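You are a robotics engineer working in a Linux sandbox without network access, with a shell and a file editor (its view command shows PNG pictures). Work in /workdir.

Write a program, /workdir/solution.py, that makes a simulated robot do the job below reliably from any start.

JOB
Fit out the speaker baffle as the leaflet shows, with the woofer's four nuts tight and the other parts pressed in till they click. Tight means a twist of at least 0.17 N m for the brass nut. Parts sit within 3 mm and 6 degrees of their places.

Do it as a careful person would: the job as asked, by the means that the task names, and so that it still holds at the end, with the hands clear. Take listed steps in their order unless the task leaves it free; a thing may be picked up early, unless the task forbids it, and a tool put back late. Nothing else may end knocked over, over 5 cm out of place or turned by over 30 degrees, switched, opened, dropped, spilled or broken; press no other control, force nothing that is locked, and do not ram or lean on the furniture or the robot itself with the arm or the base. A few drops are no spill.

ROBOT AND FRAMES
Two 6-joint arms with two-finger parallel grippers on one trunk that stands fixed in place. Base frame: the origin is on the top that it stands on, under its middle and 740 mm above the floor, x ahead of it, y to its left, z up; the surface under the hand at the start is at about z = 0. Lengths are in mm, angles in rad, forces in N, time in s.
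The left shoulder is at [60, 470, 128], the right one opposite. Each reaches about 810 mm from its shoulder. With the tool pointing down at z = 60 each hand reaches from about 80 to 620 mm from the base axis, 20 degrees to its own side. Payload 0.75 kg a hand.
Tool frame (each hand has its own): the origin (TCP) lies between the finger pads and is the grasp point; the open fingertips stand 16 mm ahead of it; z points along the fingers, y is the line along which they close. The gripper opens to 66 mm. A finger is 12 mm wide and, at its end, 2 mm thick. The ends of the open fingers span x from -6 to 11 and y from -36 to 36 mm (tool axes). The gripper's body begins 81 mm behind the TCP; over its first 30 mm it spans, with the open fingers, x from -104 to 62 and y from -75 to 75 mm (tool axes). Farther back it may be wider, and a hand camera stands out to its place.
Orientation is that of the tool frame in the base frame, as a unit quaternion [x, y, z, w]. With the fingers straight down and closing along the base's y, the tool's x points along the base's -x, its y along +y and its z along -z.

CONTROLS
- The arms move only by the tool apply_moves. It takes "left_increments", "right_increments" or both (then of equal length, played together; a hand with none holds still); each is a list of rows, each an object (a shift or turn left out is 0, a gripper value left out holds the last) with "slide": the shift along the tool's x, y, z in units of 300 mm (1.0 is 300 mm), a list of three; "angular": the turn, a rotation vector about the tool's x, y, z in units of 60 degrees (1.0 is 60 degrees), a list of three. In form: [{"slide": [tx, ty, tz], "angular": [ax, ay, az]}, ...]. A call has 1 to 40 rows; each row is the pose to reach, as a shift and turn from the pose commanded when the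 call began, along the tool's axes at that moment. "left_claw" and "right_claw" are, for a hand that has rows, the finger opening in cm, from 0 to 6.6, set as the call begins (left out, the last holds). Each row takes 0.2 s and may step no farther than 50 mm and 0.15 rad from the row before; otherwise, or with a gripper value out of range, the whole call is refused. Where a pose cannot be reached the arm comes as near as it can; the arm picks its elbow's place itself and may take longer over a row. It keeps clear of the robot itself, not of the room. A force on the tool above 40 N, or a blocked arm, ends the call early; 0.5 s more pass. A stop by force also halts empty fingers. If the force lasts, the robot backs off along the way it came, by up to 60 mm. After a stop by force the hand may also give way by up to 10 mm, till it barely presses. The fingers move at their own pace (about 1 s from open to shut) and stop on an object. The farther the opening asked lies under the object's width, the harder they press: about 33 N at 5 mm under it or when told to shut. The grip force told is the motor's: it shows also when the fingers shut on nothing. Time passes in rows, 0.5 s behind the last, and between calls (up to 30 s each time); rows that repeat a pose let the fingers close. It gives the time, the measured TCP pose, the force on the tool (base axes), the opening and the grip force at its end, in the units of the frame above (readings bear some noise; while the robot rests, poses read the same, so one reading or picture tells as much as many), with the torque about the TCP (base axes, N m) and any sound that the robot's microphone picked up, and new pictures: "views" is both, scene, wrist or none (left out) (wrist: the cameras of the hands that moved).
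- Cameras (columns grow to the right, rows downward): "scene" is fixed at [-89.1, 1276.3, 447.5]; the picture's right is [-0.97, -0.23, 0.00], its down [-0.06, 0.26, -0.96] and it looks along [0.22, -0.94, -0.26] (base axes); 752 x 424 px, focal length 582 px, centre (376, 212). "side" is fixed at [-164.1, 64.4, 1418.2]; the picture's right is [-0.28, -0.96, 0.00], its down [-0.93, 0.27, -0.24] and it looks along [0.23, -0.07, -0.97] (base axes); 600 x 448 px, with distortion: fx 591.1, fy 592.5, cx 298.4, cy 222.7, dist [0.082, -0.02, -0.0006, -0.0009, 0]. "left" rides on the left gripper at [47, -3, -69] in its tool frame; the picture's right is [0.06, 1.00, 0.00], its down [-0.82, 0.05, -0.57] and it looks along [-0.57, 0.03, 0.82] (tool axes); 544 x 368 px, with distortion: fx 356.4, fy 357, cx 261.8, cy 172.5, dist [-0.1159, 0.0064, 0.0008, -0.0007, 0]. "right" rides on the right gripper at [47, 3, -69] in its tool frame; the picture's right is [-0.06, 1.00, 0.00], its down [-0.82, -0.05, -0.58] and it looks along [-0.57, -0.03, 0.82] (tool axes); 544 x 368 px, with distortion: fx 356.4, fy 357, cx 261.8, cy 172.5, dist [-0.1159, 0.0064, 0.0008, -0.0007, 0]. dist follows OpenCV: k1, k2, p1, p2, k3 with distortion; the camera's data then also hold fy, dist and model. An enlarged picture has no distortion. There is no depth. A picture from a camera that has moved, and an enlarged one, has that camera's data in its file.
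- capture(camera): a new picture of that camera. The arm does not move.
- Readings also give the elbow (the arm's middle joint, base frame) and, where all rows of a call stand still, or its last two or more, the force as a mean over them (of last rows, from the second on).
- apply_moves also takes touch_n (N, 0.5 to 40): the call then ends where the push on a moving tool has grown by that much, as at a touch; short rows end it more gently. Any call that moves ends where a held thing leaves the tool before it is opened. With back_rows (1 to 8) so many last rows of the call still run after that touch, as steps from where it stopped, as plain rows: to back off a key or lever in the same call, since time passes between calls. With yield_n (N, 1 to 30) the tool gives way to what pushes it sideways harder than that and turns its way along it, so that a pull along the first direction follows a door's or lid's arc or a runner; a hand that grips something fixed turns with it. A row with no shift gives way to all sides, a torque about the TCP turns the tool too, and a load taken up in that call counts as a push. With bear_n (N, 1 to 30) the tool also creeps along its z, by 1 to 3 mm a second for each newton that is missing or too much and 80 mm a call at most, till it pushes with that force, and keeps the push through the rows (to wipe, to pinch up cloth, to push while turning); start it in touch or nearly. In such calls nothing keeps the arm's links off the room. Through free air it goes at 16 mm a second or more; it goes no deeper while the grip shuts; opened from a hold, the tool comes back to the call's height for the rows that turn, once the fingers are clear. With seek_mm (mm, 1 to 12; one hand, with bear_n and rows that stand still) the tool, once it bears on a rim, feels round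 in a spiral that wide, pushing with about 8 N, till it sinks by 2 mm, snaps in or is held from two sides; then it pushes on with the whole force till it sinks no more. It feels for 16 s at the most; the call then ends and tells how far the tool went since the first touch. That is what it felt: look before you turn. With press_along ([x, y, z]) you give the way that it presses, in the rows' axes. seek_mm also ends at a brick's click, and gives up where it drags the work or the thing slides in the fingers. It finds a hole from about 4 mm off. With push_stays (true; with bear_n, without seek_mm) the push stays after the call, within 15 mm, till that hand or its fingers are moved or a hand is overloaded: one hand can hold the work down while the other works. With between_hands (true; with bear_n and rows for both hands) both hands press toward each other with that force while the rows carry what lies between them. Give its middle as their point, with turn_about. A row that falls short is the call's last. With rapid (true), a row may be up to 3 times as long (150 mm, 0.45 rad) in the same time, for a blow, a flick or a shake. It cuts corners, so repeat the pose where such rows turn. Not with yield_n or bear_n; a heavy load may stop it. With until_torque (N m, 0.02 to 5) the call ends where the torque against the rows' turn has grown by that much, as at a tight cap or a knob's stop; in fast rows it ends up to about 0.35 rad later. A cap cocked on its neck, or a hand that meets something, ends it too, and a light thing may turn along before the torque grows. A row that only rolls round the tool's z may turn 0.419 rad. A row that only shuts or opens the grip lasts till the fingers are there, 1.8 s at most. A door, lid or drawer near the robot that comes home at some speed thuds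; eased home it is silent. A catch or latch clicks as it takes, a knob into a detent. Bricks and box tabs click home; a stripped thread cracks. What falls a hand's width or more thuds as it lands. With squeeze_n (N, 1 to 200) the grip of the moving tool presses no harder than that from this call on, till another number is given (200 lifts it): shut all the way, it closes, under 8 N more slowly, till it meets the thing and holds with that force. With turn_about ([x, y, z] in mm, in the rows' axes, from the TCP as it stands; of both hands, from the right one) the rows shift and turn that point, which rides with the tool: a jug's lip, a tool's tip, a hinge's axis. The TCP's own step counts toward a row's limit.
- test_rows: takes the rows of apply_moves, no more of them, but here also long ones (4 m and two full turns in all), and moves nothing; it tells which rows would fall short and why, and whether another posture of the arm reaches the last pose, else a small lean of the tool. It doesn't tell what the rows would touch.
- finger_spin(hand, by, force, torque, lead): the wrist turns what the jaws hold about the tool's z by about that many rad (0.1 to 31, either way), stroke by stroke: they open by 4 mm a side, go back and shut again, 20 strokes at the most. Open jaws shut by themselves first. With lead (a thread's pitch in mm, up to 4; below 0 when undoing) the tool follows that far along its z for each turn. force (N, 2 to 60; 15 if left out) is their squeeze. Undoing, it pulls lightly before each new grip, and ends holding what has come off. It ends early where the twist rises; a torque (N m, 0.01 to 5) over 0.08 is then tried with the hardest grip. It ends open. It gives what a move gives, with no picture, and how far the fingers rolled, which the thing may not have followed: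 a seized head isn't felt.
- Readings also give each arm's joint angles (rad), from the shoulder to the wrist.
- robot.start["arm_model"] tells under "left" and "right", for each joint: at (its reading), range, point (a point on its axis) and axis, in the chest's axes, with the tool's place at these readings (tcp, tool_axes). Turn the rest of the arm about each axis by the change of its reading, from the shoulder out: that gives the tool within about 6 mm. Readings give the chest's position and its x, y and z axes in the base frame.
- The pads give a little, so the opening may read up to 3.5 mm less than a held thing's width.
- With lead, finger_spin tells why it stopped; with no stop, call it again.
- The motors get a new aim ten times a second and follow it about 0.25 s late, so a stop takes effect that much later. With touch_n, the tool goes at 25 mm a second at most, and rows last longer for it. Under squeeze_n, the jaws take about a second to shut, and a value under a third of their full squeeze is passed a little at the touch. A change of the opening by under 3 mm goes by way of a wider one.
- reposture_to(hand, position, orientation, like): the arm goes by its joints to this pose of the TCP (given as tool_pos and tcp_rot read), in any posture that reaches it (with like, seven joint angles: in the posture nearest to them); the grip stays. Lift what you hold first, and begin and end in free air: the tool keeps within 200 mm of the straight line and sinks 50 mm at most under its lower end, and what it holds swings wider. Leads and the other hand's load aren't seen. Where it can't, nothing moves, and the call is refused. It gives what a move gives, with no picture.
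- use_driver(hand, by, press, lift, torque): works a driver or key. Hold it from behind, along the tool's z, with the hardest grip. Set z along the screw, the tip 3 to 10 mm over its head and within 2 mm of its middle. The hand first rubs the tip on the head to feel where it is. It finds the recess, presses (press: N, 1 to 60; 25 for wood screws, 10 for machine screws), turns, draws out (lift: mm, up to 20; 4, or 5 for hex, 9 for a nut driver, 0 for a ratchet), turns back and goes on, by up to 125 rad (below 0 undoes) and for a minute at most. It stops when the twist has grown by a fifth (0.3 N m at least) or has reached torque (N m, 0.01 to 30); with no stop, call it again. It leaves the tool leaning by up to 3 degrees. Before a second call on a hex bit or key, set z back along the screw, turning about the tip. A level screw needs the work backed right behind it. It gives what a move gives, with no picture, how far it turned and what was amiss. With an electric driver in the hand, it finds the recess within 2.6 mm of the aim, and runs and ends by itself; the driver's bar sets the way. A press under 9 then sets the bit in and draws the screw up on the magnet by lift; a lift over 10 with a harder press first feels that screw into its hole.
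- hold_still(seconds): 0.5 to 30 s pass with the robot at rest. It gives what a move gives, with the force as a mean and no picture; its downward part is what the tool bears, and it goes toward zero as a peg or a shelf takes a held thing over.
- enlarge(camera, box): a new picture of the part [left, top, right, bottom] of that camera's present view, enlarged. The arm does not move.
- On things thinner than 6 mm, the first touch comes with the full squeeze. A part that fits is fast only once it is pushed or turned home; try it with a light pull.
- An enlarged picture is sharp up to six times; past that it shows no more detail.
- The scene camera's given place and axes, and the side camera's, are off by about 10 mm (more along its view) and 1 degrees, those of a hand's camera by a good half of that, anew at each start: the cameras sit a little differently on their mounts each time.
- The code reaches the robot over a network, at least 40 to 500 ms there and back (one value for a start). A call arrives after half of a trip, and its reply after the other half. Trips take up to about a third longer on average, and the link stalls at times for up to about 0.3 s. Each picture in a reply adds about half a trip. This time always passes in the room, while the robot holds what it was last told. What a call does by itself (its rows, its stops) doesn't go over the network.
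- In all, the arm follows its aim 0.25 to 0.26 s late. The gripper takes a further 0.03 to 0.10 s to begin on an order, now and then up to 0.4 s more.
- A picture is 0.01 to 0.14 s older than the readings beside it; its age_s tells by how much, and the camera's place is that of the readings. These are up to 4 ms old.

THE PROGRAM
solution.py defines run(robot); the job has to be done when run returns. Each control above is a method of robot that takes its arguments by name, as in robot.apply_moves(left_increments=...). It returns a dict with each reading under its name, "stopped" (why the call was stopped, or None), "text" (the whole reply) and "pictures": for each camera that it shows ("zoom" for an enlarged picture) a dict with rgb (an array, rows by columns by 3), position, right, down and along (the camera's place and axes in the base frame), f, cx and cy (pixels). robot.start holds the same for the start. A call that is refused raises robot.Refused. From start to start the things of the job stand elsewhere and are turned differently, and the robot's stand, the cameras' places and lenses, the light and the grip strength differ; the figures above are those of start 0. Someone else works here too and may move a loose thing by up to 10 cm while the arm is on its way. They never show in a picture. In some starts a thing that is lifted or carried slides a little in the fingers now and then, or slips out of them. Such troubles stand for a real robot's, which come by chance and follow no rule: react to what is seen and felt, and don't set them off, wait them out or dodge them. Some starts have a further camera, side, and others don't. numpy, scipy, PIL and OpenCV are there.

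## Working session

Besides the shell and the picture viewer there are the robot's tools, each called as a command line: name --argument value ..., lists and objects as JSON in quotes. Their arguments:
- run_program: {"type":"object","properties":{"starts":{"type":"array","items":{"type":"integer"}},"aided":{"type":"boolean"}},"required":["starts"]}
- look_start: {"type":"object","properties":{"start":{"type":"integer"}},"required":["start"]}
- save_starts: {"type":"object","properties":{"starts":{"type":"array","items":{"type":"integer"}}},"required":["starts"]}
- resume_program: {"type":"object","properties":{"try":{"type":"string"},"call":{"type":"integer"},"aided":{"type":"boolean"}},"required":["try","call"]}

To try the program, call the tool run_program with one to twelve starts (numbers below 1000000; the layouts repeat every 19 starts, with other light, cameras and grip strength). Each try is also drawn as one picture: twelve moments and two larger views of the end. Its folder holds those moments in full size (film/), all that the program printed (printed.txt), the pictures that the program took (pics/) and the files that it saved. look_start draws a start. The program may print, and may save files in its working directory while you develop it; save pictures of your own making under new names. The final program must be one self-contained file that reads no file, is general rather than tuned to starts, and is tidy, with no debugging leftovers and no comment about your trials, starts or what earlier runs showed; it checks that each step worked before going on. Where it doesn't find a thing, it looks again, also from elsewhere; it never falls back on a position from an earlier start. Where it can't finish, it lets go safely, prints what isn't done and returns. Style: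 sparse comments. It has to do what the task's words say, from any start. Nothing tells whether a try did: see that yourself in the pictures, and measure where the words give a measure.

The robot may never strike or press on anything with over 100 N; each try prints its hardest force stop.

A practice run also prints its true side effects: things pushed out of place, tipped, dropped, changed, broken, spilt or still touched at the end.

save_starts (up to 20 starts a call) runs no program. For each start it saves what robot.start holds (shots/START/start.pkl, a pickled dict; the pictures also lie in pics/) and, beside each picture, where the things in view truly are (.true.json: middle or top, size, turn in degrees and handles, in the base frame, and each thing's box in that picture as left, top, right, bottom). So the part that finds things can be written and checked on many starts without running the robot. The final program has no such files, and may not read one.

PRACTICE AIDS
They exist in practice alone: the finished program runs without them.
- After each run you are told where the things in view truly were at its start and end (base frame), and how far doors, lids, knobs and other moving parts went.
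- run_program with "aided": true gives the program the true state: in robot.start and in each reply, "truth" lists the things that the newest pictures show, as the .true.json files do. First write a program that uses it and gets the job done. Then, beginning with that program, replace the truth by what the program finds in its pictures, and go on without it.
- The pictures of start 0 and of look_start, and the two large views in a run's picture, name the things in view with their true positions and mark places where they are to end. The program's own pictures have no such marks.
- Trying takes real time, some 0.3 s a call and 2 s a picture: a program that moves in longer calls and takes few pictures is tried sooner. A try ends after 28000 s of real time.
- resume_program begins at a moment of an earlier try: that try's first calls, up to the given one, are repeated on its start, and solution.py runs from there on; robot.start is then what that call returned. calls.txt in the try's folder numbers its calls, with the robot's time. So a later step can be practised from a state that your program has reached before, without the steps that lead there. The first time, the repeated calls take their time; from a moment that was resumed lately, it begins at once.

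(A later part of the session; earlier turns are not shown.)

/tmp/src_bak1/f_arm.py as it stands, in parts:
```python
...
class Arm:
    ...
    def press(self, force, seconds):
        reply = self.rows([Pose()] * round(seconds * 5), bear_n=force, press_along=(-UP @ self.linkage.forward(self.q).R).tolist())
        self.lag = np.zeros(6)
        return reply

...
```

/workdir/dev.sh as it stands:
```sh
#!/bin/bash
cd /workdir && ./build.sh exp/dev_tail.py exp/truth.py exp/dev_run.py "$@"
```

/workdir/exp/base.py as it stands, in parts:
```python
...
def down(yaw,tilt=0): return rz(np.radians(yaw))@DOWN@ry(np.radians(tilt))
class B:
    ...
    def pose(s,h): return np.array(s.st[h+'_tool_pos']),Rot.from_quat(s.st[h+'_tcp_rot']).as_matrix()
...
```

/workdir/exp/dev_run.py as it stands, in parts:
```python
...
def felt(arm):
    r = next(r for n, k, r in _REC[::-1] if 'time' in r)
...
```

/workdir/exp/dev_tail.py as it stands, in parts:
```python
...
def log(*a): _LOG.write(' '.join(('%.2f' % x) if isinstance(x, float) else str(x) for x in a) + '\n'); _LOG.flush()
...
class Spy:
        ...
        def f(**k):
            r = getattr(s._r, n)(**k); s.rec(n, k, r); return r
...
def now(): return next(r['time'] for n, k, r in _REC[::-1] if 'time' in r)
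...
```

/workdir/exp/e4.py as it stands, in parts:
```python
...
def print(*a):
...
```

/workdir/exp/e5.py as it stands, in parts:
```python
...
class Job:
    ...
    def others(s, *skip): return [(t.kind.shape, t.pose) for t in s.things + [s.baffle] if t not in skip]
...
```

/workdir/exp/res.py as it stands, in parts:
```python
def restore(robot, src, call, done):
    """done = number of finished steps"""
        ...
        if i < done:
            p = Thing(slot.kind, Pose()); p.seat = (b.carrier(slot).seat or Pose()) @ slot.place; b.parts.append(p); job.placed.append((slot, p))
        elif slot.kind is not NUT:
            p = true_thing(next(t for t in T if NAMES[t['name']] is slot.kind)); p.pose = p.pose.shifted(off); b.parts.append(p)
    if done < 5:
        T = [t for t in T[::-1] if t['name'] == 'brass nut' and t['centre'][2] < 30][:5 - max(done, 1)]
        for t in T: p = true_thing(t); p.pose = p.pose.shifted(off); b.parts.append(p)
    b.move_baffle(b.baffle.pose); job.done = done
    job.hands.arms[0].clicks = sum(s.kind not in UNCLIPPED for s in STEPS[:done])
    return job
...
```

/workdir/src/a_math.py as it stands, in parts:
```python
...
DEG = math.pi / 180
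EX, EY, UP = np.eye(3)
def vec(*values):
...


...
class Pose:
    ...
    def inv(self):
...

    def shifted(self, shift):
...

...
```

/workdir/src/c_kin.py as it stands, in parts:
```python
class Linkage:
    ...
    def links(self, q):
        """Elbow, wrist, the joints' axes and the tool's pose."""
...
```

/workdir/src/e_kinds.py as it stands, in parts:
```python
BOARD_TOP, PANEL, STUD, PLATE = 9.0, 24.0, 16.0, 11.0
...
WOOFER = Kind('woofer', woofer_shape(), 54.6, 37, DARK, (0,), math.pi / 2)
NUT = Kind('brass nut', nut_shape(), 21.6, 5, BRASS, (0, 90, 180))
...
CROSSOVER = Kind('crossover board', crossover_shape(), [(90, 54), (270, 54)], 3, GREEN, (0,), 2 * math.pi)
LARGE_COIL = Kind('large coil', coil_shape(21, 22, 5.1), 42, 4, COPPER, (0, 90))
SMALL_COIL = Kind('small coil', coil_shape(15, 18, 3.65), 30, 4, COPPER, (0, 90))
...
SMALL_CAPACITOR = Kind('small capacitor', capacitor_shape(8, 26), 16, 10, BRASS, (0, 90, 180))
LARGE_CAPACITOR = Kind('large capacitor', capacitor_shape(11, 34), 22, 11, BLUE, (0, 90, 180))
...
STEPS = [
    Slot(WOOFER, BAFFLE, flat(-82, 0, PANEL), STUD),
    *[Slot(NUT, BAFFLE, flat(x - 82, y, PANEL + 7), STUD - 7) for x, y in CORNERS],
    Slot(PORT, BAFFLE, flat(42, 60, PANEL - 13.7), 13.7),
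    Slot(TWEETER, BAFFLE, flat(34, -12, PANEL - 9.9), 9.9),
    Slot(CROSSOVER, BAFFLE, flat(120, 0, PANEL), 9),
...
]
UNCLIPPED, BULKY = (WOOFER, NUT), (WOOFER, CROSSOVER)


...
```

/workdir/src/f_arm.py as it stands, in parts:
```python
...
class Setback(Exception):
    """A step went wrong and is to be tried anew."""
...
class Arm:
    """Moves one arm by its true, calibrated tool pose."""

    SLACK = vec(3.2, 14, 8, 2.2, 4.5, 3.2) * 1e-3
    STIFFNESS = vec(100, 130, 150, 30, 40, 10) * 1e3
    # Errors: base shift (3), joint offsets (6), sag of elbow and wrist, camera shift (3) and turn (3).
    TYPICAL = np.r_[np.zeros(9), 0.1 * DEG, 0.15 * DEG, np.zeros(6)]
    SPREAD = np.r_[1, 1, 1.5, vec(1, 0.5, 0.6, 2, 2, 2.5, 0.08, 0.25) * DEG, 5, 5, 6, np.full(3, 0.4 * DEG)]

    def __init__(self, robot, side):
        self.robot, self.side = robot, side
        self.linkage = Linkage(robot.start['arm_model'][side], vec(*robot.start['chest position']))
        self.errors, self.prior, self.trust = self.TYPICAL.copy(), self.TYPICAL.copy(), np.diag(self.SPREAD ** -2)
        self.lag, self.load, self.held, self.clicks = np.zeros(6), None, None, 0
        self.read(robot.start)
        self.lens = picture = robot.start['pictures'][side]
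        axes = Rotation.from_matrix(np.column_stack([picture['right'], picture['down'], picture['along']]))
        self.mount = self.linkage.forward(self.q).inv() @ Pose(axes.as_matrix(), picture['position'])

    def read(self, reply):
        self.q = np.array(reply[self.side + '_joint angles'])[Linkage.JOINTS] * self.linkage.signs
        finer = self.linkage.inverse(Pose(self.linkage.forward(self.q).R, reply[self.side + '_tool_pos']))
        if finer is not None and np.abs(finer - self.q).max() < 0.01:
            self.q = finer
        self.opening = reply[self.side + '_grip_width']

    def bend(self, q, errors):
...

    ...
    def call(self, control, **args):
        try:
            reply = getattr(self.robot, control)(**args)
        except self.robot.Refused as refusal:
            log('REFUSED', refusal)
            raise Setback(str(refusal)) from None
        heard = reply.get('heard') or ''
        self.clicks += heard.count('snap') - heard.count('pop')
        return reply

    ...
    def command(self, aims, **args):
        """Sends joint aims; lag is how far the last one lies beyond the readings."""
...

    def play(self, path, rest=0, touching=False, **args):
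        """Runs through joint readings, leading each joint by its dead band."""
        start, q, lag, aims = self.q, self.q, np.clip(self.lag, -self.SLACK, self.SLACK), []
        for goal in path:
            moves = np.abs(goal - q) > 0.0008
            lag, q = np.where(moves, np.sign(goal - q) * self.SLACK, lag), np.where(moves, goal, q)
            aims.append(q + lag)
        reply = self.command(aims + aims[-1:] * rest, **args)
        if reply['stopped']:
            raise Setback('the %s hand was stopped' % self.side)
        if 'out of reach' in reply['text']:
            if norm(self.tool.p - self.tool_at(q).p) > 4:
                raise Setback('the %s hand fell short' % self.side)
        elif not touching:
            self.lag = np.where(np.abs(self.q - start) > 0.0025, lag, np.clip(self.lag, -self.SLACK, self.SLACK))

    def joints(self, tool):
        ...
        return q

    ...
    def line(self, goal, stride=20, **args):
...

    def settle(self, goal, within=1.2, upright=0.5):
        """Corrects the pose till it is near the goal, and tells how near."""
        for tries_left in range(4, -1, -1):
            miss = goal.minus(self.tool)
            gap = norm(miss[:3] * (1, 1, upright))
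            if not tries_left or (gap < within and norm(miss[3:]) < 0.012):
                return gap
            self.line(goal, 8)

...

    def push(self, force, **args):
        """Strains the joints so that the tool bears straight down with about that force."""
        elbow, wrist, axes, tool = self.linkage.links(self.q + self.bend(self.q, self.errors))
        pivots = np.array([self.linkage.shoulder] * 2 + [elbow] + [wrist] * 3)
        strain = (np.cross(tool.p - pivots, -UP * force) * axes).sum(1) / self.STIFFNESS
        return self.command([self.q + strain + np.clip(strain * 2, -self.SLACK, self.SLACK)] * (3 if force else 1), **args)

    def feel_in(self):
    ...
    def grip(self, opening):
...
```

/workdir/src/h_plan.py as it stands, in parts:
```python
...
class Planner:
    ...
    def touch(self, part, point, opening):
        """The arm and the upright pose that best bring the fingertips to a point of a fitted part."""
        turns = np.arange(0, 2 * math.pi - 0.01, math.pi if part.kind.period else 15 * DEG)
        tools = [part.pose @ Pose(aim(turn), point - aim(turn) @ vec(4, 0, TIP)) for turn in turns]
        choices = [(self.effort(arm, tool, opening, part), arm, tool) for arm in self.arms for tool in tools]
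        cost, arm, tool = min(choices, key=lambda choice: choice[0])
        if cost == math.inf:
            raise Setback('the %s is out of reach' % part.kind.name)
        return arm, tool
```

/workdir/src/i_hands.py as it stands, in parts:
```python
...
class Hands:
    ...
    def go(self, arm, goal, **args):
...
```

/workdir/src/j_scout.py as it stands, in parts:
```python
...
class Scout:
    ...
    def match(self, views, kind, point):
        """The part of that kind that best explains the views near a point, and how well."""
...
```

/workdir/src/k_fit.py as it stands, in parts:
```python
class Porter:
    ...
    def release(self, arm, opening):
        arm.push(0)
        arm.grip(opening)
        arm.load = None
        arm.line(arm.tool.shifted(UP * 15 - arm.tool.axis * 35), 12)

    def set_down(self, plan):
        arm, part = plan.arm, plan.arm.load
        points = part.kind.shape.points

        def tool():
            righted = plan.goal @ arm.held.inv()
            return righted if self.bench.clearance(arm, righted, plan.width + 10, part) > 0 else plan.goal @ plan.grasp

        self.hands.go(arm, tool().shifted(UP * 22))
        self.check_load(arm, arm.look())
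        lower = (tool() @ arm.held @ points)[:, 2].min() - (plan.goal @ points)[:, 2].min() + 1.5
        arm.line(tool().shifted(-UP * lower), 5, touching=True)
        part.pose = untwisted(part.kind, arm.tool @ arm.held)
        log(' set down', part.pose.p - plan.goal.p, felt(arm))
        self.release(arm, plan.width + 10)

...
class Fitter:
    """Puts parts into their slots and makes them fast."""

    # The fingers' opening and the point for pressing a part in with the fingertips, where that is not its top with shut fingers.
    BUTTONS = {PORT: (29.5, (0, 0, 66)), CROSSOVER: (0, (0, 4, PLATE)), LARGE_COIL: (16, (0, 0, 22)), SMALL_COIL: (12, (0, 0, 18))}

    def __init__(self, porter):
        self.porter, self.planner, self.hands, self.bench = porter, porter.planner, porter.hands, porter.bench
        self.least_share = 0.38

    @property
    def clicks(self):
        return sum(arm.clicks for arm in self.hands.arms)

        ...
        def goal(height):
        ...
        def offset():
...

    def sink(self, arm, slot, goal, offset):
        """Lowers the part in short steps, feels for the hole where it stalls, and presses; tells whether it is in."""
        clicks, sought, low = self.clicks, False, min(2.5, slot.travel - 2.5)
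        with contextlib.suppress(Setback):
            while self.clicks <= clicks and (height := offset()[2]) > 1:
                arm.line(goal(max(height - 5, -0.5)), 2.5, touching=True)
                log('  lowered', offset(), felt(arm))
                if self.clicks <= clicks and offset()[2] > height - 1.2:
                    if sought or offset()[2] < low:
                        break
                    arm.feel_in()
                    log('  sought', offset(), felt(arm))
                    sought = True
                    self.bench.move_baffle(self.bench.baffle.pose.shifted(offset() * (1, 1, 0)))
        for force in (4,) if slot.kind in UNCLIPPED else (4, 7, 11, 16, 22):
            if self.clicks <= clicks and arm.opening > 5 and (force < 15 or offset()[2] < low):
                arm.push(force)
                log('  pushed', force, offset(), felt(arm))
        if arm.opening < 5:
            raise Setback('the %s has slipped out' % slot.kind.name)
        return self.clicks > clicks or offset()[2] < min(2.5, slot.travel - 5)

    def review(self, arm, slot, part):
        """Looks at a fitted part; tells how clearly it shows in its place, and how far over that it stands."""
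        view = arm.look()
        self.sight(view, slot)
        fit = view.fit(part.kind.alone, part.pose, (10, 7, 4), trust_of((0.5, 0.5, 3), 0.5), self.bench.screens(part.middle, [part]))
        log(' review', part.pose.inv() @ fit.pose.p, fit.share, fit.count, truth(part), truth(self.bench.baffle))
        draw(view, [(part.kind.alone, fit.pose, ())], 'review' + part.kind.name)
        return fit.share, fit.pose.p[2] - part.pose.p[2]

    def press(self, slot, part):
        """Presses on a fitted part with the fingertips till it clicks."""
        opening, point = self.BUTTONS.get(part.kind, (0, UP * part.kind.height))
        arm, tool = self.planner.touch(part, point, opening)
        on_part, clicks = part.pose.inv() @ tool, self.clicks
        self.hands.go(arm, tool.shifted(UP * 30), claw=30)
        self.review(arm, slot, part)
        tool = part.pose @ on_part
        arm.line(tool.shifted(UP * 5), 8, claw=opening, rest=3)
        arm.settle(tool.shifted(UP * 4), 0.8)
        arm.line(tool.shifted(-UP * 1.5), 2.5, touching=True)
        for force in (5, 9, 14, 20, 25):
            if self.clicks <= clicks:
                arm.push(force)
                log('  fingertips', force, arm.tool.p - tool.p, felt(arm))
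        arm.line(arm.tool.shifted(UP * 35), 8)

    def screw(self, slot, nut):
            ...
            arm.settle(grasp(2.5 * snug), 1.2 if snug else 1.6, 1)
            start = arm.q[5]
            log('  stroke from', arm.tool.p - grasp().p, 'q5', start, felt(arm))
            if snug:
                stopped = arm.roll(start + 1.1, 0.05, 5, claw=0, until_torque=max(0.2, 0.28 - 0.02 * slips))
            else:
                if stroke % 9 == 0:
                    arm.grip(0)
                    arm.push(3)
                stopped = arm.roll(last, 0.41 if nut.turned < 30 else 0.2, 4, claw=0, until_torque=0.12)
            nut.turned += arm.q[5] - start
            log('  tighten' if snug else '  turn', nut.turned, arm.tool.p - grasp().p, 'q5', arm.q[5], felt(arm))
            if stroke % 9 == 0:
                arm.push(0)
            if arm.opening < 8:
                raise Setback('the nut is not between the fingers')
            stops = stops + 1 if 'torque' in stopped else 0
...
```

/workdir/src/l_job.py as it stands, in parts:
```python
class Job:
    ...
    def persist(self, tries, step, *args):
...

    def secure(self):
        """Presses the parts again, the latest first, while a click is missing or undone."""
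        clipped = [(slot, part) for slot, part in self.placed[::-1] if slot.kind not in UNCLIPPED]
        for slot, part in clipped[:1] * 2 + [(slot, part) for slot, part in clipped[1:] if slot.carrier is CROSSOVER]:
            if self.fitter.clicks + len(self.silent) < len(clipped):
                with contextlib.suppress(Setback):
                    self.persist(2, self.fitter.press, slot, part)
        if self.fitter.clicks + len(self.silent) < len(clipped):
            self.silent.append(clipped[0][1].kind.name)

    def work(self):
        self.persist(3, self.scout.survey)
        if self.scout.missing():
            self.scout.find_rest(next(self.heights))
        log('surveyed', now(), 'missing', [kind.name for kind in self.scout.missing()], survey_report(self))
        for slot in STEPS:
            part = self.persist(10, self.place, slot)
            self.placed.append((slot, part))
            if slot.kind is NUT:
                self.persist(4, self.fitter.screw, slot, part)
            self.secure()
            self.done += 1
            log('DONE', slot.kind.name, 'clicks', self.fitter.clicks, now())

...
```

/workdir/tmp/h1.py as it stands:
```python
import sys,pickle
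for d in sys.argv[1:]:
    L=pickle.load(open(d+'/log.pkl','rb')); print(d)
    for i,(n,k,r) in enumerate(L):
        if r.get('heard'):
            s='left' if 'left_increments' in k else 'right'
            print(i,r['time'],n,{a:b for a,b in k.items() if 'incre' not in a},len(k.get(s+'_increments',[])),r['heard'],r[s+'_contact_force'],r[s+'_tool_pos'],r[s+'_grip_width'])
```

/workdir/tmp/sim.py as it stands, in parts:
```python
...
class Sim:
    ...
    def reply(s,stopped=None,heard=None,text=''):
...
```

```bash
cd /workdir; cat > tmp/s1.py <<'E'
import re,sys,glob,collections
R=collections.defaultdict(list)
for d in sys.argv[1:]:
    cur=None
    for l in open(d+'/out.txt'):
        m=re.match(r'(\w[\w ]+) (left|right) final',l)
        if m: kind=m.group(1)
        m=re.match(r' +(hover|lowered|sought|pushed \d+) \[ *(\S+) +(\S+) +(\S+) *\].*?F\[ *(\S+) +(\S+) +(\S+) *\]',l)
        if m:
            w=m.group(1); x,y,z,fx,fy,fz=map(float,m.groups()[1:])
            if w=='hover': cur=[d[-2:]]; R[kind].append(cur)
            h=re.search(r'heard: ([a-z, ]+)',l)
            cur.append('%s%.1f(%.1f;%.0fN)%s'%({'h':'','l':'','s':'S:','p':'P:'}[w[0]],z,(x*x+y*y)**.5,fz,'*'+h.group(1).strip().replace(' ','')+'*' if h else ''))
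for k,v in R.items():
    if k in ('brass nut',): continue
    print(k)
    for c in v: print('  ',' '.join(c[:11]))
E
python3 tmp/s1.py runs/012_start{20,22,24,29,31,33,35}
```

```text
woofer
   20 19.9(1.1;-8N) 18.1(2.2;-2N) 15.0(1.2;-2N) 12.5(0.8;-2N) 9.9(1.0;-2N) 7.5(1.1;-2N) 4.7(1.1;-2N) 2.1(1.0;-2N) 1.4(0.8;-3N) P:0.7(0.7;5N)
   22 20.2(0.9;-9N) 17.8(0.8;-2N) 15.1(1.1;-0N) 11.9(0.9;-3N) 9.0(1.1;-3N) 6.1(0.5;-2N) 4.4(1.1;-2N) 2.9(1.1;-2N) 2.1(0.5;-2N) P:0.9(0.4;4N)
   24 20.7(0.4;-7N) 15.2(1.4;-1N) 9.0(0.8;-2N) 2.7(0.8;-3N) -0.2(1.0;6N) P:-0.2(1.1;10N)
   29 20.4(0.1;-3N) 16.3(0.4;-2N) 15.1(1.3;9N) S:0.0(3.7;-1N) P:-0.1(0.2;13N)
   31 20.3(0.4;-6N) 18.6(0.4;-5N) 15.5(0.6;-5N) 11.8(0.3;-4N) 7.9(0.7;-4N) 2.9(0.5;-3N) 3.8(0.2;-6N) S:-1.8(2.8;2N) P:-1.9(1.3;12N)
   33 19.8(0.5;-8N) 15.6(0.5;-3N) 13.6(0.7;-3N) 12.8(0.9;-2N) S:-1.3(1.5;-2N) P:-1.4(0.1;14N)
   35 20.0(0.2;-5N) 16.5(1.6;-3N) 12.2(0.4;-3N) 7.0(0.1;-3N) 3.4(1.1;-2N) 0.8(0.7;4N) P:0.4(0.4;6N)
port tube
   20 16.6(0.1;-2N) 13.5(2.1;1N) 10.1(0.2;1N) 11.0(0.9;1N) S:3.8(5.3;2N) 4.0(0.5;3N) P:3.7(0.8;13N) P:3.4(1.1;16N) P:-1.8(4.3;24N)*snap*
   22 18.0(0.6;-3N) 12.9(0.2;2N) 9.8(0.4;1N) 9.5(0.7;0N) S:-0.2(0.8;2N)*snap*
   24 17.4(0.5;-3N) 15.2(1.2;-1N) 14.9(0.6;-0N) S:0.0(1.3;6N)*snap*
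   29 16.6(1.8;-4N) 14.1(1.9;2N) 12.9(3.4;9N) S:2.4(1.4;2N) 2.2(0.0;7N) P:1.7(0.2;12N) P:1.2(0.2;15N) P:-1.4(0.8;15N)*snap*
   31 18.8(2.2;-2N) 15.0(0.5;2N) 11.1(0.5;3N) 7.6(0.2;2N) 3.9(0.3;2N) 0.6(0.4;4N) P:-0.7(0.6;12N)*snap*
   33 18.9(0.4;-0N) 14.9(1.3;3N) 12.4(0.5;3N) 9.5(0.2;3N) 7.1(0.2;1N) 4.7(0.4;-1N) 1.0(0.4;2N) 1.8(0.1;-1N) P:0.1(0.5;11N)*snap*
   35 15.9(1.5;-0N) 15.1(1.0;2N) S:-0.3(1.7;-2N)*snap*
tweeter
   20 12.6(0.7;-4N) 10.9(2.4;-1N) 8.8(2.4;3N) 8.3(2.0;10N) S:-0.0(0.8;3N)*snap*
   22 14.1(1.1;-3N) 11.4(0.4;-1N) 9.6(0.6;1N) 3.8(0.9;1N) 3.7(0.9;-2N) S:-0.3(1.3;3N)*snap*
   24 13.9(1.7;-1N) 8.9(0.6;-0N) 6.4(0.6;1N) 5.2(0.7;0N) 3.5(0.8;1N) 3.3(0.7;-3N) S:0.0(1.1;3N)*snap*
   29 13.9(0.6;-2N) 8.8(0.3;2N) 8.1(0.5;14N) S:0.3(1.1;2N)*snap*
   31 14.0(0.3;-1N) 8.7(1.0;1N) 4.4(0.4;2N) 0.3(0.8;3N) P:-1.3(0.6;12N)*snap*
   33 14.5(0.6;0N) 10.1(1.1;0N) 8.1(0.6;5N) 5.6(0.6;1N) 3.3(0.5;1N) 1.3(0.6;-0N) 1.3(0.6;-0N) P:0.2(0.6;4N)*snap*
   35 14.9(2.1;-3N) 11.8(1.4;1N) 9.5(1.2;2N) 7.5(0.3;1N) 5.3(1.1;0N) 2.8(0.7;0N) 2.5(0.8;1N) S:0.2(1.1;-2N)*snap*
crossover board
   20 13.6(1.0;-1N) 11.5(0.7;1N) 9.3(1.3;1N) 8.1(1.1;1N) S:-0.1(1.2;7N) P:-0.1(0.3;17N)*snap*
   22 12.9(0.8;0N) 8.5(0.4;1N) 6.9(0.2;15N) 3.1(0.4;2N) 2.1(0.4;8N) P:1.3(0.7;14N)*snap*
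   24 12.2(1.4;-2N) 11.2(1.2;2N) S:4.0(1.0;3N)*snap*
   29 12.3(0.4;2N) 8.5(0.7;3N) 5.0(1.2;2N) 1.7(1.4;7N) 0.3(1.5;10N)*snap*
   31 12.4(0.6;2N) 7.6(0.4;4N) 3.5(0.8;3N) 0.8(1.2;5N)*snap*
   33 15.9(1.6;-1N) 10.7(0.9;1N) 7.8(0.6;1N) 6.2(0.8;1N) 3.2(0.7;2N) 3.1(0.8;-0N) S:0.3(1.1;8N) P:0.3(0.4;16N)*snap*
   35 13.1(0.4;-4N) 9.1(1.1;1N) 7.7(0.9;10N) 7.4(0.8;14N) S:0.5(1.1;-8N)*snap*
large coil
   20 19.9(0.4;-5N) 18.8(1.8;0N) S:2.2(1.5;1N) 2.3(0.1;1N) P:1.8(0.4;10N) P:-0.2(1.0;18N)*snap,pop* P:-2.6(1.9;20N) P:-3.4(1.8;2N)*snap*
   22 21.4(0.9;-3N) 14.2(1.4;2N) 11.7(1.0;-1N) 11.8(0.9;1N) S:-1.6(3.6;-2N)*snap,pop* P:-1.5(0.4;11N) P:-1.4(1.1;15N) P:-2.6(1.8;26N)*snap*
   24 17.9(0.4;0N) 12.4(0.9;1N) 9.5(0.5;-0N) 7.9(0.6;1N) 6.7(0.7;2N) 7.1(0.8;-4N) S:0.2(1.3;2N)*pop,snap* P:0.3(0.2;14N) P:0.3(0.3;22N) P:0.2(0.3;25N)
   29 18.0(0.5;-1N) 14.2(1.6;1N) 10.3(1.4;1N) 6.8(1.4;2N) 2.9(1.3;2N) 0.6(1.6;1N)*snap*
   31 18.2(0.2;-1N) 13.8(0.2;1N) 9.8(0.9;2N) 6.2(0.6;2N) 2.0(0.8;2N) 0.9(0.8;4N) P:-0.1(0.7;8N)*snap,pop* P:-0.3(0.6;14N) P:-4.1(1.3;20N)*snap*
   33 17.0(2.2;-2N) 15.8(1.2;-1N) S:3.5(0.9;-3N) 3.4(0.1;5N) P:-0.1(0.4;9N)*snap,pop* P:-0.2(0.5;19N) P:-2.6(1.4;20N) P:-2.8(1.3;-0N)*snap,pop* P:-2.8(1.6;-0N)
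   35 18.7(0.7;-2N) 15.6(1.3;2N) 12.0(1.8;9N) 12.0(1.8;5N) S:2.5(1.6;-0N)*pop* 2.5(0.2;0N)*snap* P:1.7(0.2;13N) P:-0.5(1.0;16N)*snap,pop* P:-0.6(1.1;27N) P:-1.1(1.3;30N)
small coil
   20 14.6(0.7;-4N) 13.1(1.4;2N) 12.0(1.9;2N) S:9.6(1.7;-1N)*snap*
   22 14.7(0.6;-2N) 12.7(1.4;2N) 8.8(0.5;2N)*snap*
   24 13.4(2.4;-1N) 12.3(2.1;-0N) S:7.4(1.7;4N)*snap*
   29 15.0(0.6;-1N) 11.0(0.6;3N) 7.7(0.4;3N) 3.9(0.7;4N) 0.2(0.7;2N) P:-1.1(0.6;8N)*snap*
   31 15.1(0.6;2N) 10.5(0.8;3N) 6.6(0.2;2N) 1.9(0.1;2N) -0.0(0.2;7N)*snap*
   33 14.1(0.3;-1N) 9.2(0.5;2N) 5.0(0.2;3N) -0.1(0.1;3N)*snap*
   35 14.0(0.1;-0N) 11.2(2.0;-1N) 10.1(0.6;0N) S:-0.1(0.8;-2N)*snap,pop* P:-0.2(0.1;17N) P:-0.2(0.2;18N) P:-0.3(0.3;28N) P:-2.8(2.1;34N)*snap*
resistor
   20 8.5(1.7;1N) 4.3(1.2;2N) 3.5(0.7;5N) S:-0.4(0.4;4N)*snap,pop* P:-0.4(0.2;15N) P:-0.3(0.3;22N) P:-0.3(0.4;30N) P:-0.8(0.2;-1N) P:-1.6(0.2;0N)*snap*
   22 6.1(1.0;-0N) 5.0(1.5;2N) S:-0.8(0.9;2N)*snap*
   24 9.3(0.7;-1N) 4.4(0.8;3N) 0.1(0.6;3N)*snap*
   29 8.7(0.8;3N) 3.7(0.8;3N) 0.1(0.1;3N)*snap*
   31 8.8(0.7;3N) 3.3(0.6;4N) -0.6(0.7;3N)*snap*
   33 9.0(0.8;-3N) 4.4(1.0;2N) 0.8(0.8;3N)*snap*
   35 5.5(0.6;0N) -0.5(0.2;7N)*pop,snap* P:-0.5(0.1;8N) P:-0.5(0.1;9N) P:-0.7(0.0;17N) P:-0.7(0.0;30N) P:-0.6(0.1;-1N)
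small capacitor
   20 10.0(0.8;2N) 6.4(0.3;2N) 4.8(0.5;4N) 4.1(0.4;6N)*snap*
   22 10.1(0.7;0N)*pop* 5.6(0.1;0N) 4.0(0.4;2N) 2.3(0.3;6N)*snap*
   24 10.8(1.3;-2N) 9.5(0.8;2N) 7.4(1.9;2N) 6.8(1.0;2N) S:-0.4(1.1;4N)*snap*
   29 11.3(0.5;-0N) 6.8(0.5;3N) 3.6(0.7;8N)*snap*
   31 11.5(0.4;-3N) 6.5(0.9;4N) 3.1(1.1;8N) 1.9(1.1;11N) 0.8(1.1;8N) P:-0.1(0.9;8N)*snap*
   33 9.2(1.5;0N) 6.5(0.6;2N) 5.0(0.3;2N) 4.3(0.4;5N) S:-0.9(0.8;1N)*snap*
   35 12.1(0.5;-3N) 9.1(0.4;1N) 5.6(0.3;2N) 5.6(1.1;3N)*snap*
large capacitor
   20 10.4(0.4;-3N) 7.7(0.8;2N) 5.9(1.0;4N) 5.3(1.2;9N) S:-0.2(1.0;0N)*snap*
   22 11.1(0.8;-3N) 12.2(2.0;2N) S:-1.7(2.5;0N)*snap*
   24 13.3(1.6;-1N) 5.9(3.0;0N) 5.1(3.4;17N) S:-2.1(1.0;3N)*snap*
   29 11.8(0.6;2N) 6.4(1.0;3N) 3.0(0.5;10N) 1.5(0.5;9N) 0.6(0.4;5N)*snap*
   31 10.7(0.4;-1N) 6.5(0.6;3N) 3.3(0.8;8N) 2.4(0.7;10N) P:2.1(0.7;7N) P:0.5(0.8;10N) P:-1.3(0.8;14N)*snap*
   33 10.1(0.7;-2N) 7.0(1.3;3N) 5.0(1.6;8N) 4.8(1.4;10N) S:-0.5(1.3;-1N)*snap*
   35 11.3(0.4;-1N) 6.4(0.6;3N) 4.8(0.8;9N) 4.6(0.6;14N) S:0.7(0.6;2N)*snap*
```

```bash
cd /workdir; cp -r src /tmp/src_bak2; python3 - <<'E'
import re
def sub(f,a,b,n=1):
    s=open(f).read(); assert s.count(a)>=1,(f,a); open(f,'w').write(s.replace(a,b) if n==0 else s.replace(a,b,n))
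f='src/f_arm.py'
sub(f,"STIFFNESS = vec(100, 130, 150, 30, 40, 10) * 1e3","STIFFNESS = vec(100, 250, 250, 30, 60, 10) * 1e3")
sub(f,"self.lag, self.load, self.held, self.clicks = np.zeros(6), None, None, 0","self.lag, self.load, self.held, self.snaps, self.pops = np.zeros(6), None, None, 0, 0")
sub(f,"""        self.clicks += heard.count('snap') - heard.count('pop')
""","""        self.snaps, self.pops = self.snaps + heard.count('snap'), self.pops + heard.count('pop')
""")
sub(f,'''    def play(self, path, rest=0, touching=False, **args):
        """Runs through joint readings, leading each joint by its dead band."""
''','''    def play(self, path, rest=0, bear=None, **args):
        """Runs through joint readings, leading each joint by its dead band; in touch, it bears down with that force more."""
''')
sub(f,"aims.append(q + lag)","aims.append(q + lag + self.strain(bear or 0))")
sub(f,"elif not touching:","elif bear is None:")
sub(f,'''    def push(self, force, **args):
        """Strains the joints so that the tool bears straight down with about that force."""
        elbow, wrist, axes, tool = self.linkage.links(self.q + self.bend(self.q, self.errors))
        pivots = np.array([self.linkage.shoulder] * 2 + [elbow] + [wrist] * 3)
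        strain = (np.cross(tool.p - pivots, -UP * force) * axes).sum(1) / self.STIFFNESS
        return self.command([self.q + strain + np.clip(strain * 2, -self.SLACK, self.SLACK)] * (3 if force else 1), **args)
''','''    def strain(self, force):
        """How far the joints give under a force straight down."""
        elbow, wrist, axes, tool = self.linkage.links(self.q + self.bend(self.q, self.errors))
        pivots = np.array([self.linkage.shoulder] * 2 + [elbow] + [wrist] * 3)
        return (np.cross(tool.p - pivots, -UP * force) * axes).sum(1) / self.STIFFNESS

    def push(self, force):
        strain = self.strain(force)
        self.command([self.q + strain + np.clip(strain * 3, -self.SLACK, self.SLACK)] * 2)

    def relax(self, **args):
        self.command([self.q + np.clip(self.lag, -self.SLACK, self.SLACK) / 2], **args)
''')
f='src/k_fit.py'
sub(f,"""        arm.push(0)
        arm.grip(opening)
""","""        arm.relax(claw=opening)
""")
sub(f,"5, touching=True)","5, bear=0)")
sub(f,"""                arm.push(0)
                arm.grip(arm.opening + 8)
""","""                arm.relax(claw=arm.opening + 8)
""")
sub(f,"CROSSOVER: (0, (0, 4, PLATE))","CROSSOVER: (41, (0, -3, PLATE))")
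sub(f,"return sum(arm.clicks for arm in self.hands.arms)","return sum(arm.snaps - arm.pops for arm in self.hands.arms)")
s=open(f).read()
a=s.index("    def sink("); b=s.index("    def review(")
s=s[:a]+'''    def sink(self, arm, slot, goal, offset):
        """Lowers the part in short steps, bearing the harder the longer it sticks; tells whether it is in.
        Coils are let go on their posts, since a hand that holds a seated coil pries the crossover board off."""
        end = slot.travel - 7 if slot.kind in COILS else 0
        rim, force, sought = max(slot.travel - 4.5, 2) + 3 * (slot.kind in CAPACITORS), 0, False
        for _ in range(25):
            (x, y, height), snaps = offset(), arm.snaps
            if height < end + 1.2 and slot.kind in COILS or height < rim and force > (4 if slot.kind in UNCLIPPED + COILS else 24):
                break
            if height > rim and force > 9:
                if sought:
                    break
                arm.relax()
                arm.feel_in()
                force, sought = 0, True
                log('  sought', offset(), felt(arm))
            else:
                guided = np.clip(vec(x, y, 0), -1.5, 1.5) * (height < rim)
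                arm.line(goal(max(height - 3.5, min(height - 0.5, end))).shifted(guided), bear=force)
                log('  lowered', offset(), felt(arm), 'bear', force)
                force = 0 if offset()[2] < height - 1.2 and height > 4 else force * 1.3 + 2.5
            if arm.opening < 5:
                raise Setback('the %s has slipped out' % slot.kind.name)
            if arm.snaps > snaps and offset()[2] < 1.5:
                return True
        return offset()[2] < max(rim, end + 1.2)

'''+s[b:]
open(f,'w').write(s)
sub(f,"""        self.hands.go(arm, tool.shifted(UP * 30), claw=30)
        self.review(arm, slot, part)
        tool = part.pose @ on_part
        arm.line(tool.shifted(UP * 5), 8, claw=opening, rest=3)
        arm.settle(tool.shifted(UP * 4), 0.8)
        arm.line(tool.shifted(-UP * 1.5), 2.5, touching=True)
        for force in (5, 9, 14, 20, 25):
            if self.clicks <= clicks:
                arm.push(force)
                log('  fingertips', force, arm.tool.p - tool.p, felt(arm))
        arm.line(arm.tool.shifted(UP * 35), 8)
""","""        self.hands.go(arm, tool.shifted(UP * 30), claw=max(opening, 30))
        height = max(self.review(arm, slot, part)[1], 0)
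        tool = part.pose @ on_part
        arm.line(tool.shifted(UP * (height + 5)), 8, claw=opening, rest=3)
        arm.settle(tool.shifted(UP * (height + 4)), 1.2)
        for force in (0, 0, 3, 6, 10, 15, 21, 27):
            height = arm.tool.p[2] - tool.p[2]
            if arm.snaps == snaps or height > 2.5:
                arm.line(tool.shifted(UP * max(height - 3, min(height - 0.5, 0))), bear=force)
                log('  fingertips', force, arm.tool.p - tool.p, felt(arm))
        arm.relax()
        arm.line(arm.tool.shifted(UP * 35), 8)
""")
sub(f,"""        on_part, clicks = part.pose.inv() @ tool, self.clicks
""","""        on_part, snaps = part.pose.inv() @ tool, arm.snaps
""")
sub(f,"""                arm.push(0)
            if arm.opening < 8""","""                arm.relax()
            if arm.opening < 8""")
sub(f,"arm.push(3)","arm.push(5)")
sub('src/e_kinds.py',"UNCLIPPED, BULKY = (WOOFER, NUT), (WOOFER, CROSSOVER)","UNCLIPPED, BULKY = (WOOFER, NUT), (WOOFER, CROSSOVER)\nCOILS, CAPACITORS = (LARGE_COIL, SMALL_COIL), (LARGE_CAPACITOR, SMALL_CAPACITOR)")
sub('exp/res.py',"arms[0].clicks","arms[0].snaps")
f='src/l_job.py'
s=open(f).read()
a=s.index("    def secure("); b=s.index("    def work(")
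s=s[:a]+'''    def secure(self):
        """Presses parts again while a click is missing or undone: first the latest and what carries it, then the others."""
        clipped = [(slot, part) for slot, part in self.placed[::-1] if slot.kind not in UNCLIPPED]
        carrier = [(slot, part) for slot, part in clipped[1:] if slot.kind is CROSSOVER]
        for slot, part in (clipped[:1] + carrier) * 2 + clipped[1:]:
            if self.fitter.clicks + len(self.silent) < len(clipped):
                with contextlib.suppress(Setback):
                    self.persist(2, self.fitter.press, slot, part)
        if self.fitter.clicks + len(self.silent) < len(clipped):
            self.silent.append(clipped[0][1].kind.name)

'''+s[b:]
open(f,'w').write(s)
E
grep -n "touching\|push(" src/*.py
cat > exp/e9.py <<'E'

def experiment(robot):
    job = restore(robot, '012_start20', 503, 8)
    job.hands.arms[0].snaps = 2
    job.secure()
    for slot in STEPS[job.done:]:
        part = job.persist(10, job.place, slot)
        job.placed.append((slot, part))
        job.secure()
        log('DONE', slot.kind.name, 'clicks', job.fitter.clicks, now())
E
./dev.sh exp/res.py exp/e9.py
```

```text
src/f_arm.py:242:    def push(self, force):
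src/k_fit.py:290:                    arm.push(5)
1987 solution.py
```

resume_program --try "012_start20" --call 503 --aided true

```text
start 20: the program ran to its end; ended at 1315 s after 212 calls; force stops 4, the hardest at 48 N; side effects: none; picture: runs/014_start20/film.png
truly, at the start (base frame, mm): speaker baffle middle [315.0, 30.0, 29.0], turned -90.0 degrees; woofer middle [375.0, 295.0, 38.0], turned -86.0 degrees; brass nut middle [477.0, 150.0, 11.0], turned -87.0 degrees; brass nut middle [196.0, 389.0, 10.0], turned -9.0 degrees; brass nut middle [316.0, 465.0, 9.0], turned -83.0 degrees; brass nut middle [288.0, 390.0, 18.0], turned -157.0 degrees; tweeter middle [413.0, -265.0, 25.0], turned -90.0 degrees; port tube middle [393.0, -338.0, 42.0], turned -83.0 degrees; crossover board middle [342.0, -190.0, 22.0], turned -90.0 degrees; large coil middle [342.0, -260.0, 20.0], turned -90.0 degrees; small coil middle [273.0, -368.0, 9.0], turned -168.0 degrees; large capacitor middle [237.0, -440.0, 17.0], turned 165.0 degrees; small capacitor middle [166.0, -366.0, 13.0], turned -60.0 degrees; resistor middle [182.0, -324.0, 6.0], turned -66.0 degrees; speaker board middle [330.0, 30.0, 5.0], turned -90.0 degrees; speaker leaflet middle [599.0, 50.0, 133.0], turned -91.0 degrees
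truly, at the end (base frame, mm): speaker baffle middle [313.0, 33.0, 29.0], turned -90.0 degrees; woofer middle [313.0, 115.0, 62.0], turned -90.0 degrees; brass nut middle [259.0, 168.0, 44.0], turned 38.0 degrees; brass nut middle [196.0, 389.0, 10.0], turned -9.0 degrees; brass nut middle [315.0, 466.0, 9.0], turned -83.0 degrees; brass nut middle [326.0, 447.0, 11.0], turned 91.0 degrees; tweeter middle [301.0, -1.0, 39.0], turned -68.0 degrees; port tube middle [373.0, -8.0, 52.0], turned 58.0 degrees; crossover board middle [314.0, -86.0, 46.0], turned -90.0 degrees; large coil middle [378.0, -85.0, 56.0], turned -89.0 degrees; small coil middle [332.0, -86.0, 54.0], turned 145.0 degrees; large capacitor middle [295.0, -86.0, 62.0], turned -173.0 degrees; small capacitor middle [266.0, -86.0, 58.0], turned -61.0 degrees; resistor middle [239.0, -86.0, 52.0], turned -89.0 degrees; speaker board middle [330.0, 30.0, 5.0], turned -90.0 degrees; speaker leaflet middle [599.0, 50.0, 133.0], turned -91.0 degrees
```

```bash
cd /workdir; grep -v -E "carrier|recognise|candidates|  truth|in hand|before grasp" runs/014_start20/out.txt | cut -c1-150 | sed -e 's/Mz [-0-9.]* //'; python3 tmp/h1.py runs/014_start20 | cut -c1-120
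```

```text
 review [ 0.8 -0.5  0.2] 0.80 464 T[313, -86, 47] tilt 0 yaw -90 T[313, 33, 29] tilt 0 yaw -90
SETBACK the right hand was stopped 1020.70 stopped in row 2 (right hand): the force on the tool passed its limit at 40 N (the readings are from after 
 review [-0.3 -0.4  0.7] 0.79 472 T[313, -86, 46] tilt 0 yaw -90 T[313, 33, 29] tilt 0 yaw -90
SETBACK the right hand was stopped 1032.10 stopped in row 3 (right hand): the force on the tool passed its limit at 40 N (the readings are from after 
large coil right final 2.05 lean 0.00 to [ 0.  63.5 11. ] tilt 0.00 t 1041.90
 gripped 40.30 of 42 [1.6 0.3 1.8] F[2.1 1.1 8.8] w 40.3/29 t 1052 
 hover [-0.5 -0.9 19.2] [ 0.2 -0.1  0.6] F[-4.2 -5.6 -2.2] w 40.3/29 t 1063 
  lowered [ 0.8 -0.2 16.2] F[2.1 2.8 0.5] w 40.3/29 t 1064  bear 0
  lowered [ 0.   0.4 15.9] F[1.9 1.9 1.3] w 40.3/29 t 1065  bear 0
  lowered [-0.9  1.  14.5] F[-0.6 -1.2 -1. ] w 40.3/29 t 1066  bear 2.50
  lowered [ 0.8  0.6 12.8] F[1.2 2.9 4.2] w 40.3/29 t 1067  bear 0
  lowered [ 0.5  0.3 14.2] F[-5.3 -5.7 -2.2] w 40.3/28 t 1068  bear 0
  lowered [ 0.3 -0.2 12.3] F[1.6 1.5 1.4] w 40.3/29 t 1069  bear 2.50
  lowered [ 0.2  0.1 10.2] F[1.3 1.3 0.9] w 40.3/29 t 1070  bear 0
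  lowered [ 0.3 -0.  11.8] F[-3.9 -6.3 -2.7] w 40.3/29 t 1071  bear 0
  lowered [ 0.3  0.  11.3] F[-3.5 -5.  -2.3] w 40.3/29 t 1072  bear 2.50
  lowered [-0.1 -0.1  7.1] F[1.  2.  1.1] w 40.3/29 t 1073  bear 5.75
 review [-0.6  0.8  0. ] 0.83 232 T[378, -85, 56] tilt 0 yaw -89 T[313, 33, 29] tilt 0 yaw -90
 review [-0.3  0.5  0.5] 0.81 263 T[378, -85, 56] tilt 0 yaw -89 T[313, 33, 29] tilt 0 yaw -90
  fingertips 0 [ 0.4 -0.9  2.1] F[1.4 1.5 2.3] w 16.0/0 t 1083 
  fingertips 0 [0.3 0.1 0.4] F[-2.9 -4.5 -0.1] w 16.0/0 t 1084 heard: snap, pop
 review [-0.4 -0.4 -0.6] 0.79 410 T[314, -86, 46] tilt 0 yaw -90 T[313, 33, 29] tilt 0 yaw -90
SETBACK the right hand was stopped 1095.60 stopped in row 2 (right hand): the force on the tool passed its limit at 45 N (the readings are from after 
 review [-0.4 -0.9 -0.5] 0.79 410 T[314, -86, 46] tilt 0 yaw -90 T[313, 33, 29] tilt 0 yaw -90
SETBACK the right hand was stopped 1106.00 stopped in row 2 (right hand): the force on the tool passed its limit at 48 N (the readings are from after 
DONE large coil clicks 4 1108.60
small coil right final 2.06 lean 0.00 to [ 0.  17.9 11. ] tilt 0.00 t 1114.10
 gripped 28.90 of 30 [ 0.6 -0.   1.7] F[3.2 0.  6.6] w 28.9/29 t 1124 
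 hover [-0.8 -1.  16.2] [ 0.2 -0.1  0. ] F[-1.7 -3.5 -1.3] w 28.9/29 t 1135 
  lowered [ 0.1 -0.1 13.6] F[-0.7  0.1  0.1] w 28.9/29 t 1136  bear 0
  lowered [-0.4 -0.5 10. ] F[-0.2 -1.   0.7] w 28.9/29 t 1137  bear 0
  lowered [0.3 0.5 9. ] F[1.1 1.1 3.4] w 28.9/30 t 1138  bear 0
  lowered [-0.1 -0.3  4.6] F[0.7 1.1 1.4] w 28.8/29 t 1139  bear 2.50
 review [ 0.2 -0.3  2.8] 0.81 203 T[332, -86, 55] tilt 0 yaw 145 T[313, 33, 29] tilt 0 yaw -90
 review [ 0.4 -0.3  2.9] 0.81 201 T[332, -86, 55] tilt 0 yaw 145 T[313, 33, 29] tilt 0 yaw -90
  fingertips 0 [ 0.3 -0.4  4.1] F[ 0.2 -0.5  0.9] w 11.6/0 t 1148 
  fingertips 0 [-0.5  1.1  3.4] F[0.9 2.5 1.9] w 11.6/0 t 1149 
  fingertips 3 [-0.3  0.1  1.6] F[0.4 2.1 2.6] w 11.6/0 t 1150 heard: snap
DONE small coil clicks 5 1152.80
resistor right relay 7.35 lean 90.00 to [ 188.3 -268.8    6. ] tilt 90.00 t 1156.20
 gripped 38.60 of 40 [-0.5 -0.3 -0.1] F[-0.4  0.6 14.1] w 38.6/29 t 1172 
 set down [ 0.9  0.4 -0.9] F[-1.9 -0.1 11.9] w 38.6/29 t 1178 
resistor right relay 9.60 lean 40.00 to [ 180.8 -268.8    0. ] tilt 0.00 t 1183.20
 gripped 39.00 of 40 [ 0.1 -2.4  0.3] F[-1.3  3.7  6.1] w 39.0/29 t 1196 
 set down [-1.   0.8 -0.9] F[2.  1.4 2.6] w 39.0/29 t 1206 
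resistor right final 2.08 lean 0.00 to [  0.  -75.1  11. ] tilt 0.00 t 1214.20
 gripped 10.80 of 12 [-0.1  0.7  0.4] F[0.3 0.3 4.7] w 10.8/29 t 1220 
 hover [-0.9 -0.3  8.3] [ 0.1 -0.  -0.3] F[ 3.   5.5 -0.7] w 10.8/29 t 1231 
  lowered [ 0.4 -0.4  6.7] F[-0.7  1.6  3.1] w 10.8/29 t 1232  bear 0
  lowered [-0.1  0.1  5.9] F[-1.3 -4.4  0.3] w 10.8/29 t 1233  bear 0
  lowered [-0.6 -0.2  3. ] F[0.7 2.1 2.2] w 10.8/29 t 1234  bear 2.50
  lowered [-0.3  0.2  1.6] F[0.7 1.4 2.9] w 10.8/29 t 1235  bear 0
  lowered [-0.   0.6  1. ] F[-1.7 -4.   1.8] w 10.8/29 t 1236  bear 2.50
  lowered [-0.2  0.5  0.5] F[-2.3 -3.   3.2] w 10.8/29 t 1237  bear 5.75
  lowered [-0.2  0.4  0.4] F[-1.5 -1.   9.2] w 10.8/30 t 1238  bear 9.98
  lowered [-0.1  0.3  0.4] F[ 1.5  6.3 17. ] w 10.8/29 t 1239  bear 15.47
  lowered [-0.   0.2  0.4] F[ 4.4  9.1 20.8] w 10.8/29 t 1240 heard: snap bear 22.61
 review [-0.1 -0.  -0.2] 0.77 149 T[239, -86, 52] tilt 0 yaw -89 T[313, 33, 29] tilt 0 yaw -90
DONE resistor clicks 6 1243.20
small capacitor right final 1.64 lean 0.00 to [  0. -48.  11.] tilt 0.00 t 1249.30
 gripped 14.60 of 16 [ 0.5 -1.1 -0.2] F[2.1 0.4 5.6] w 14.6/29 t 1257 
 hover [ 1.2  2.8 12.6] [-0.7  0.4  0. ] F[-1.6 -2.5  0.5] w 14.6/29 t 1269 
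  lowered [-0.4 -1.2 10.8] F[-0.2  1.6  1.1] w 14.6/29 t 1270  bear 0
  lowered [ 0.2 -0.9  8.9] F[-0.6  0.6  0.7] w 14.6/29 t 1271  bear 0
  lowered [0.3 0.4 7.3] F[2.2 2.6 2.6] w 14.6/29 t 1272  bear 0
  lowered [0.5 0.2 6.4] F[1.9 1.4 2.9] w 14.6/29 t 1273  bear 0
  lowered [ 0.3 -0.2  5.2] F[1.2 1.9 3.9] w 14.3/29 t 1274  bear 2.50
  lowered [ 0.3 -0.1  5. ] F[-0.4  2.3  3.9] w 14.3/29 t 1275  bear 0
  lowered [0.4 0.1 4.5] F[0.9 2.2 5.9] w 14.3/29 t 1276  bear 2.50
  lowered [0.5 0.4 2.7] F[1.5 2.8 8.4] w 14.3/29 t 1277  bear 5.75
  lowered [0.4 0.5 2.5] F[-0.6 -0.2  6.6] w 14.3/29 t 1278  bear 0
  lowered [0.4 0.5 2.3] F[0.  2.5 8.1] w 14.3/29 t 1278  bear 2.50
  lowered [0.4 0.6 2.2] F[-2.8 -5.9  6.9] w 14.3/29 t 1280  bear 5.75
  lowered [ 0.5  0.1 -0.9] F[ 2.9  3.9 12.1] w 14.3/28 t 1280 heard: snap bear 9.98
 review [-0.3 -0.1 -0.6] 0.76 115 T[266, -86, 58] tilt 0 yaw -61 T[313, 33, 29] tilt 0 yaw -90
DONE small capacitor clicks 7 1283.60
large capacitor right final 1.51 lean 0.00 to [  0. -19.  11.] tilt 0.00 t 1290.60
 gripped 20.70 of 22 [0.5 0.6 0.1] F[-0.3  1.4  6.6] w 20.7/29 t 1298 
 hover [-0.1  0.2 11.6] [-0.2 -0.  -0.1] F[0.7 1.9 2.3] w 20.7/29 t 1306 
  lowered [ 0.7 -0.1  7.7] F[1.  3.1 2.4] w 20.7/29 t 1307  bear 0
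  lowered [1.  0.  5.5] F[1.4 0.4 5.9] w 20.7/29 t 1308  bear 0
  lowered [0.9 0.2 3.6] F[0.3 0.8 9.4] w 20.7/29 t 1309  bear 0
  lowered [0.8 0.5 3.5] F[ -6.4 -10.6   5.2] w 20.7/29 t 1310  bear 0
  lowered [0.9 0.3 3. ] F[ -4.8 -10.7   7.8] w 20.7/29 t 1311  bear 2.50
  lowered [ 0.9 -0.  -0.4] F[ 2.4  2.  13.5] w 20.7/29 t 1312 heard: snap bear 5.75
 review [-0.5 -0.1  0.1] 0.74 161 T[295, -86, 62] tilt 0 yaw -173 T[313, 33, 29] tilt 0 yaw -90
DONE large capacitor clicks 8 1315.10
END 1315.10
runs/014_start20
4 1016.6 apply_moves {'right_claw': 4.1} 8 snap [-2.4, -5.6, 9.5] [317.7, -92.4, 73.0] 41.3
55 1084.0 apply_moves {} 2 snap, pop [-2.9, -4.5, -0.1] [384.5, -92.3, 84.0] 16.0
60 1091.6 apply_moves {'right_claw': 4.1} 7 snap [-0.8, 0.4, 13.5] [317.9, -92.3, 72.9] 40.7
105 1150.2 apply_moves {} 2 snap [0.4, 2.1, 2.6] [338.5, -92.2, 81.1] 11.6
157 1240.1 apply_moves {} 2 snap [4.4, 9.1, 20.8] [246.5, -95.4, 67.5] 10.8
188 1280.5 apply_moves {} 2 snap [2.9, 3.9, 12.1] [275.0, -94.8, 70.2] 14.3
209 1312.0 apply_moves {} 2 snap [2.4, 2.0, 13.5] [302.8, -95.5, 71.8] 20.7
```

```bash
cd /workdir; python3 - <<'E'
def sub(f,a,b,n=1):
    s=open(f).read(); assert s.count(a)>=1,(f,a); open(f,'w').write(s.replace(a,b) if n==0 else s.replace(a,b,n))
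sub('src/h_plan.py',"""        turns = np.arange(0, 2 * math.pi - 0.01, math.pi if part.kind.period else 15 * DEG)
        tools""","""        turns = [turn * DEG for turn, width in part.kind.grips if width == part.kind.grips[0][1]]
        tools""")
f='src/f_arm.py'
sub(f,"""        self.opening = reply[self.side + '_grip_width']
""","""        self.opening, self.borne = reply[self.side + '_grip_width'], reply[self.side + '_contact_force'][2]
""")
sub(f,"if not tries_left or (gap < within","if not tries_left or self.borne > 12 or (gap < within")
E
cat > exp/e9.py <<'E'

def experiment(robot):
    job = restore(robot, '012_start20', 503, 8)
    job.hands.arms[0].snaps = 2
    job.secure(); F = job.fitter
    board = job.placed[-1]
    slot = STEPS[8]
    part = job.persist(10, job.place, slot)
    job.placed.append((slot, part))
    opening, point = F.BUTTONS[part.kind]
    arm, tool = job.porter.planner.touch(part, point, opening)
    job.hands.go(arm, tool.shifted(UP * 30), claw=30)
    arm.line(tool.shifted(UP * 5), 4, claw=opening, rest=3)
    log('GENTLE', arm.tool.p - tool.p, felt(arm))
    q0, lag0, s = arm.q.copy(), arm.lag.copy(), arm.snaps
    for i in range(1, 30):
        arm.command([arm.joints(tool.shifted(UP * max(5 - i * 0.7, -0.5))) + lag0 + arm.strain(max(0, i - 8))] * 1)
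        log('  g', i, arm.tool.p - tool.p, felt(arm))
        if arm.snaps > s: break
    arm.relax(); log('relax', felt(arm)); arm.line(arm.tool.shifted(UP * 35), 8); log('up', felt(arm))
    job.secure()
    for i in range(2):
        log('AGAIN', F.clicks)
        F.press(slot, part)
        job.secure()
E
./dev.sh exp/res.py exp/e9.py
```

```text
2002 solution.py
```

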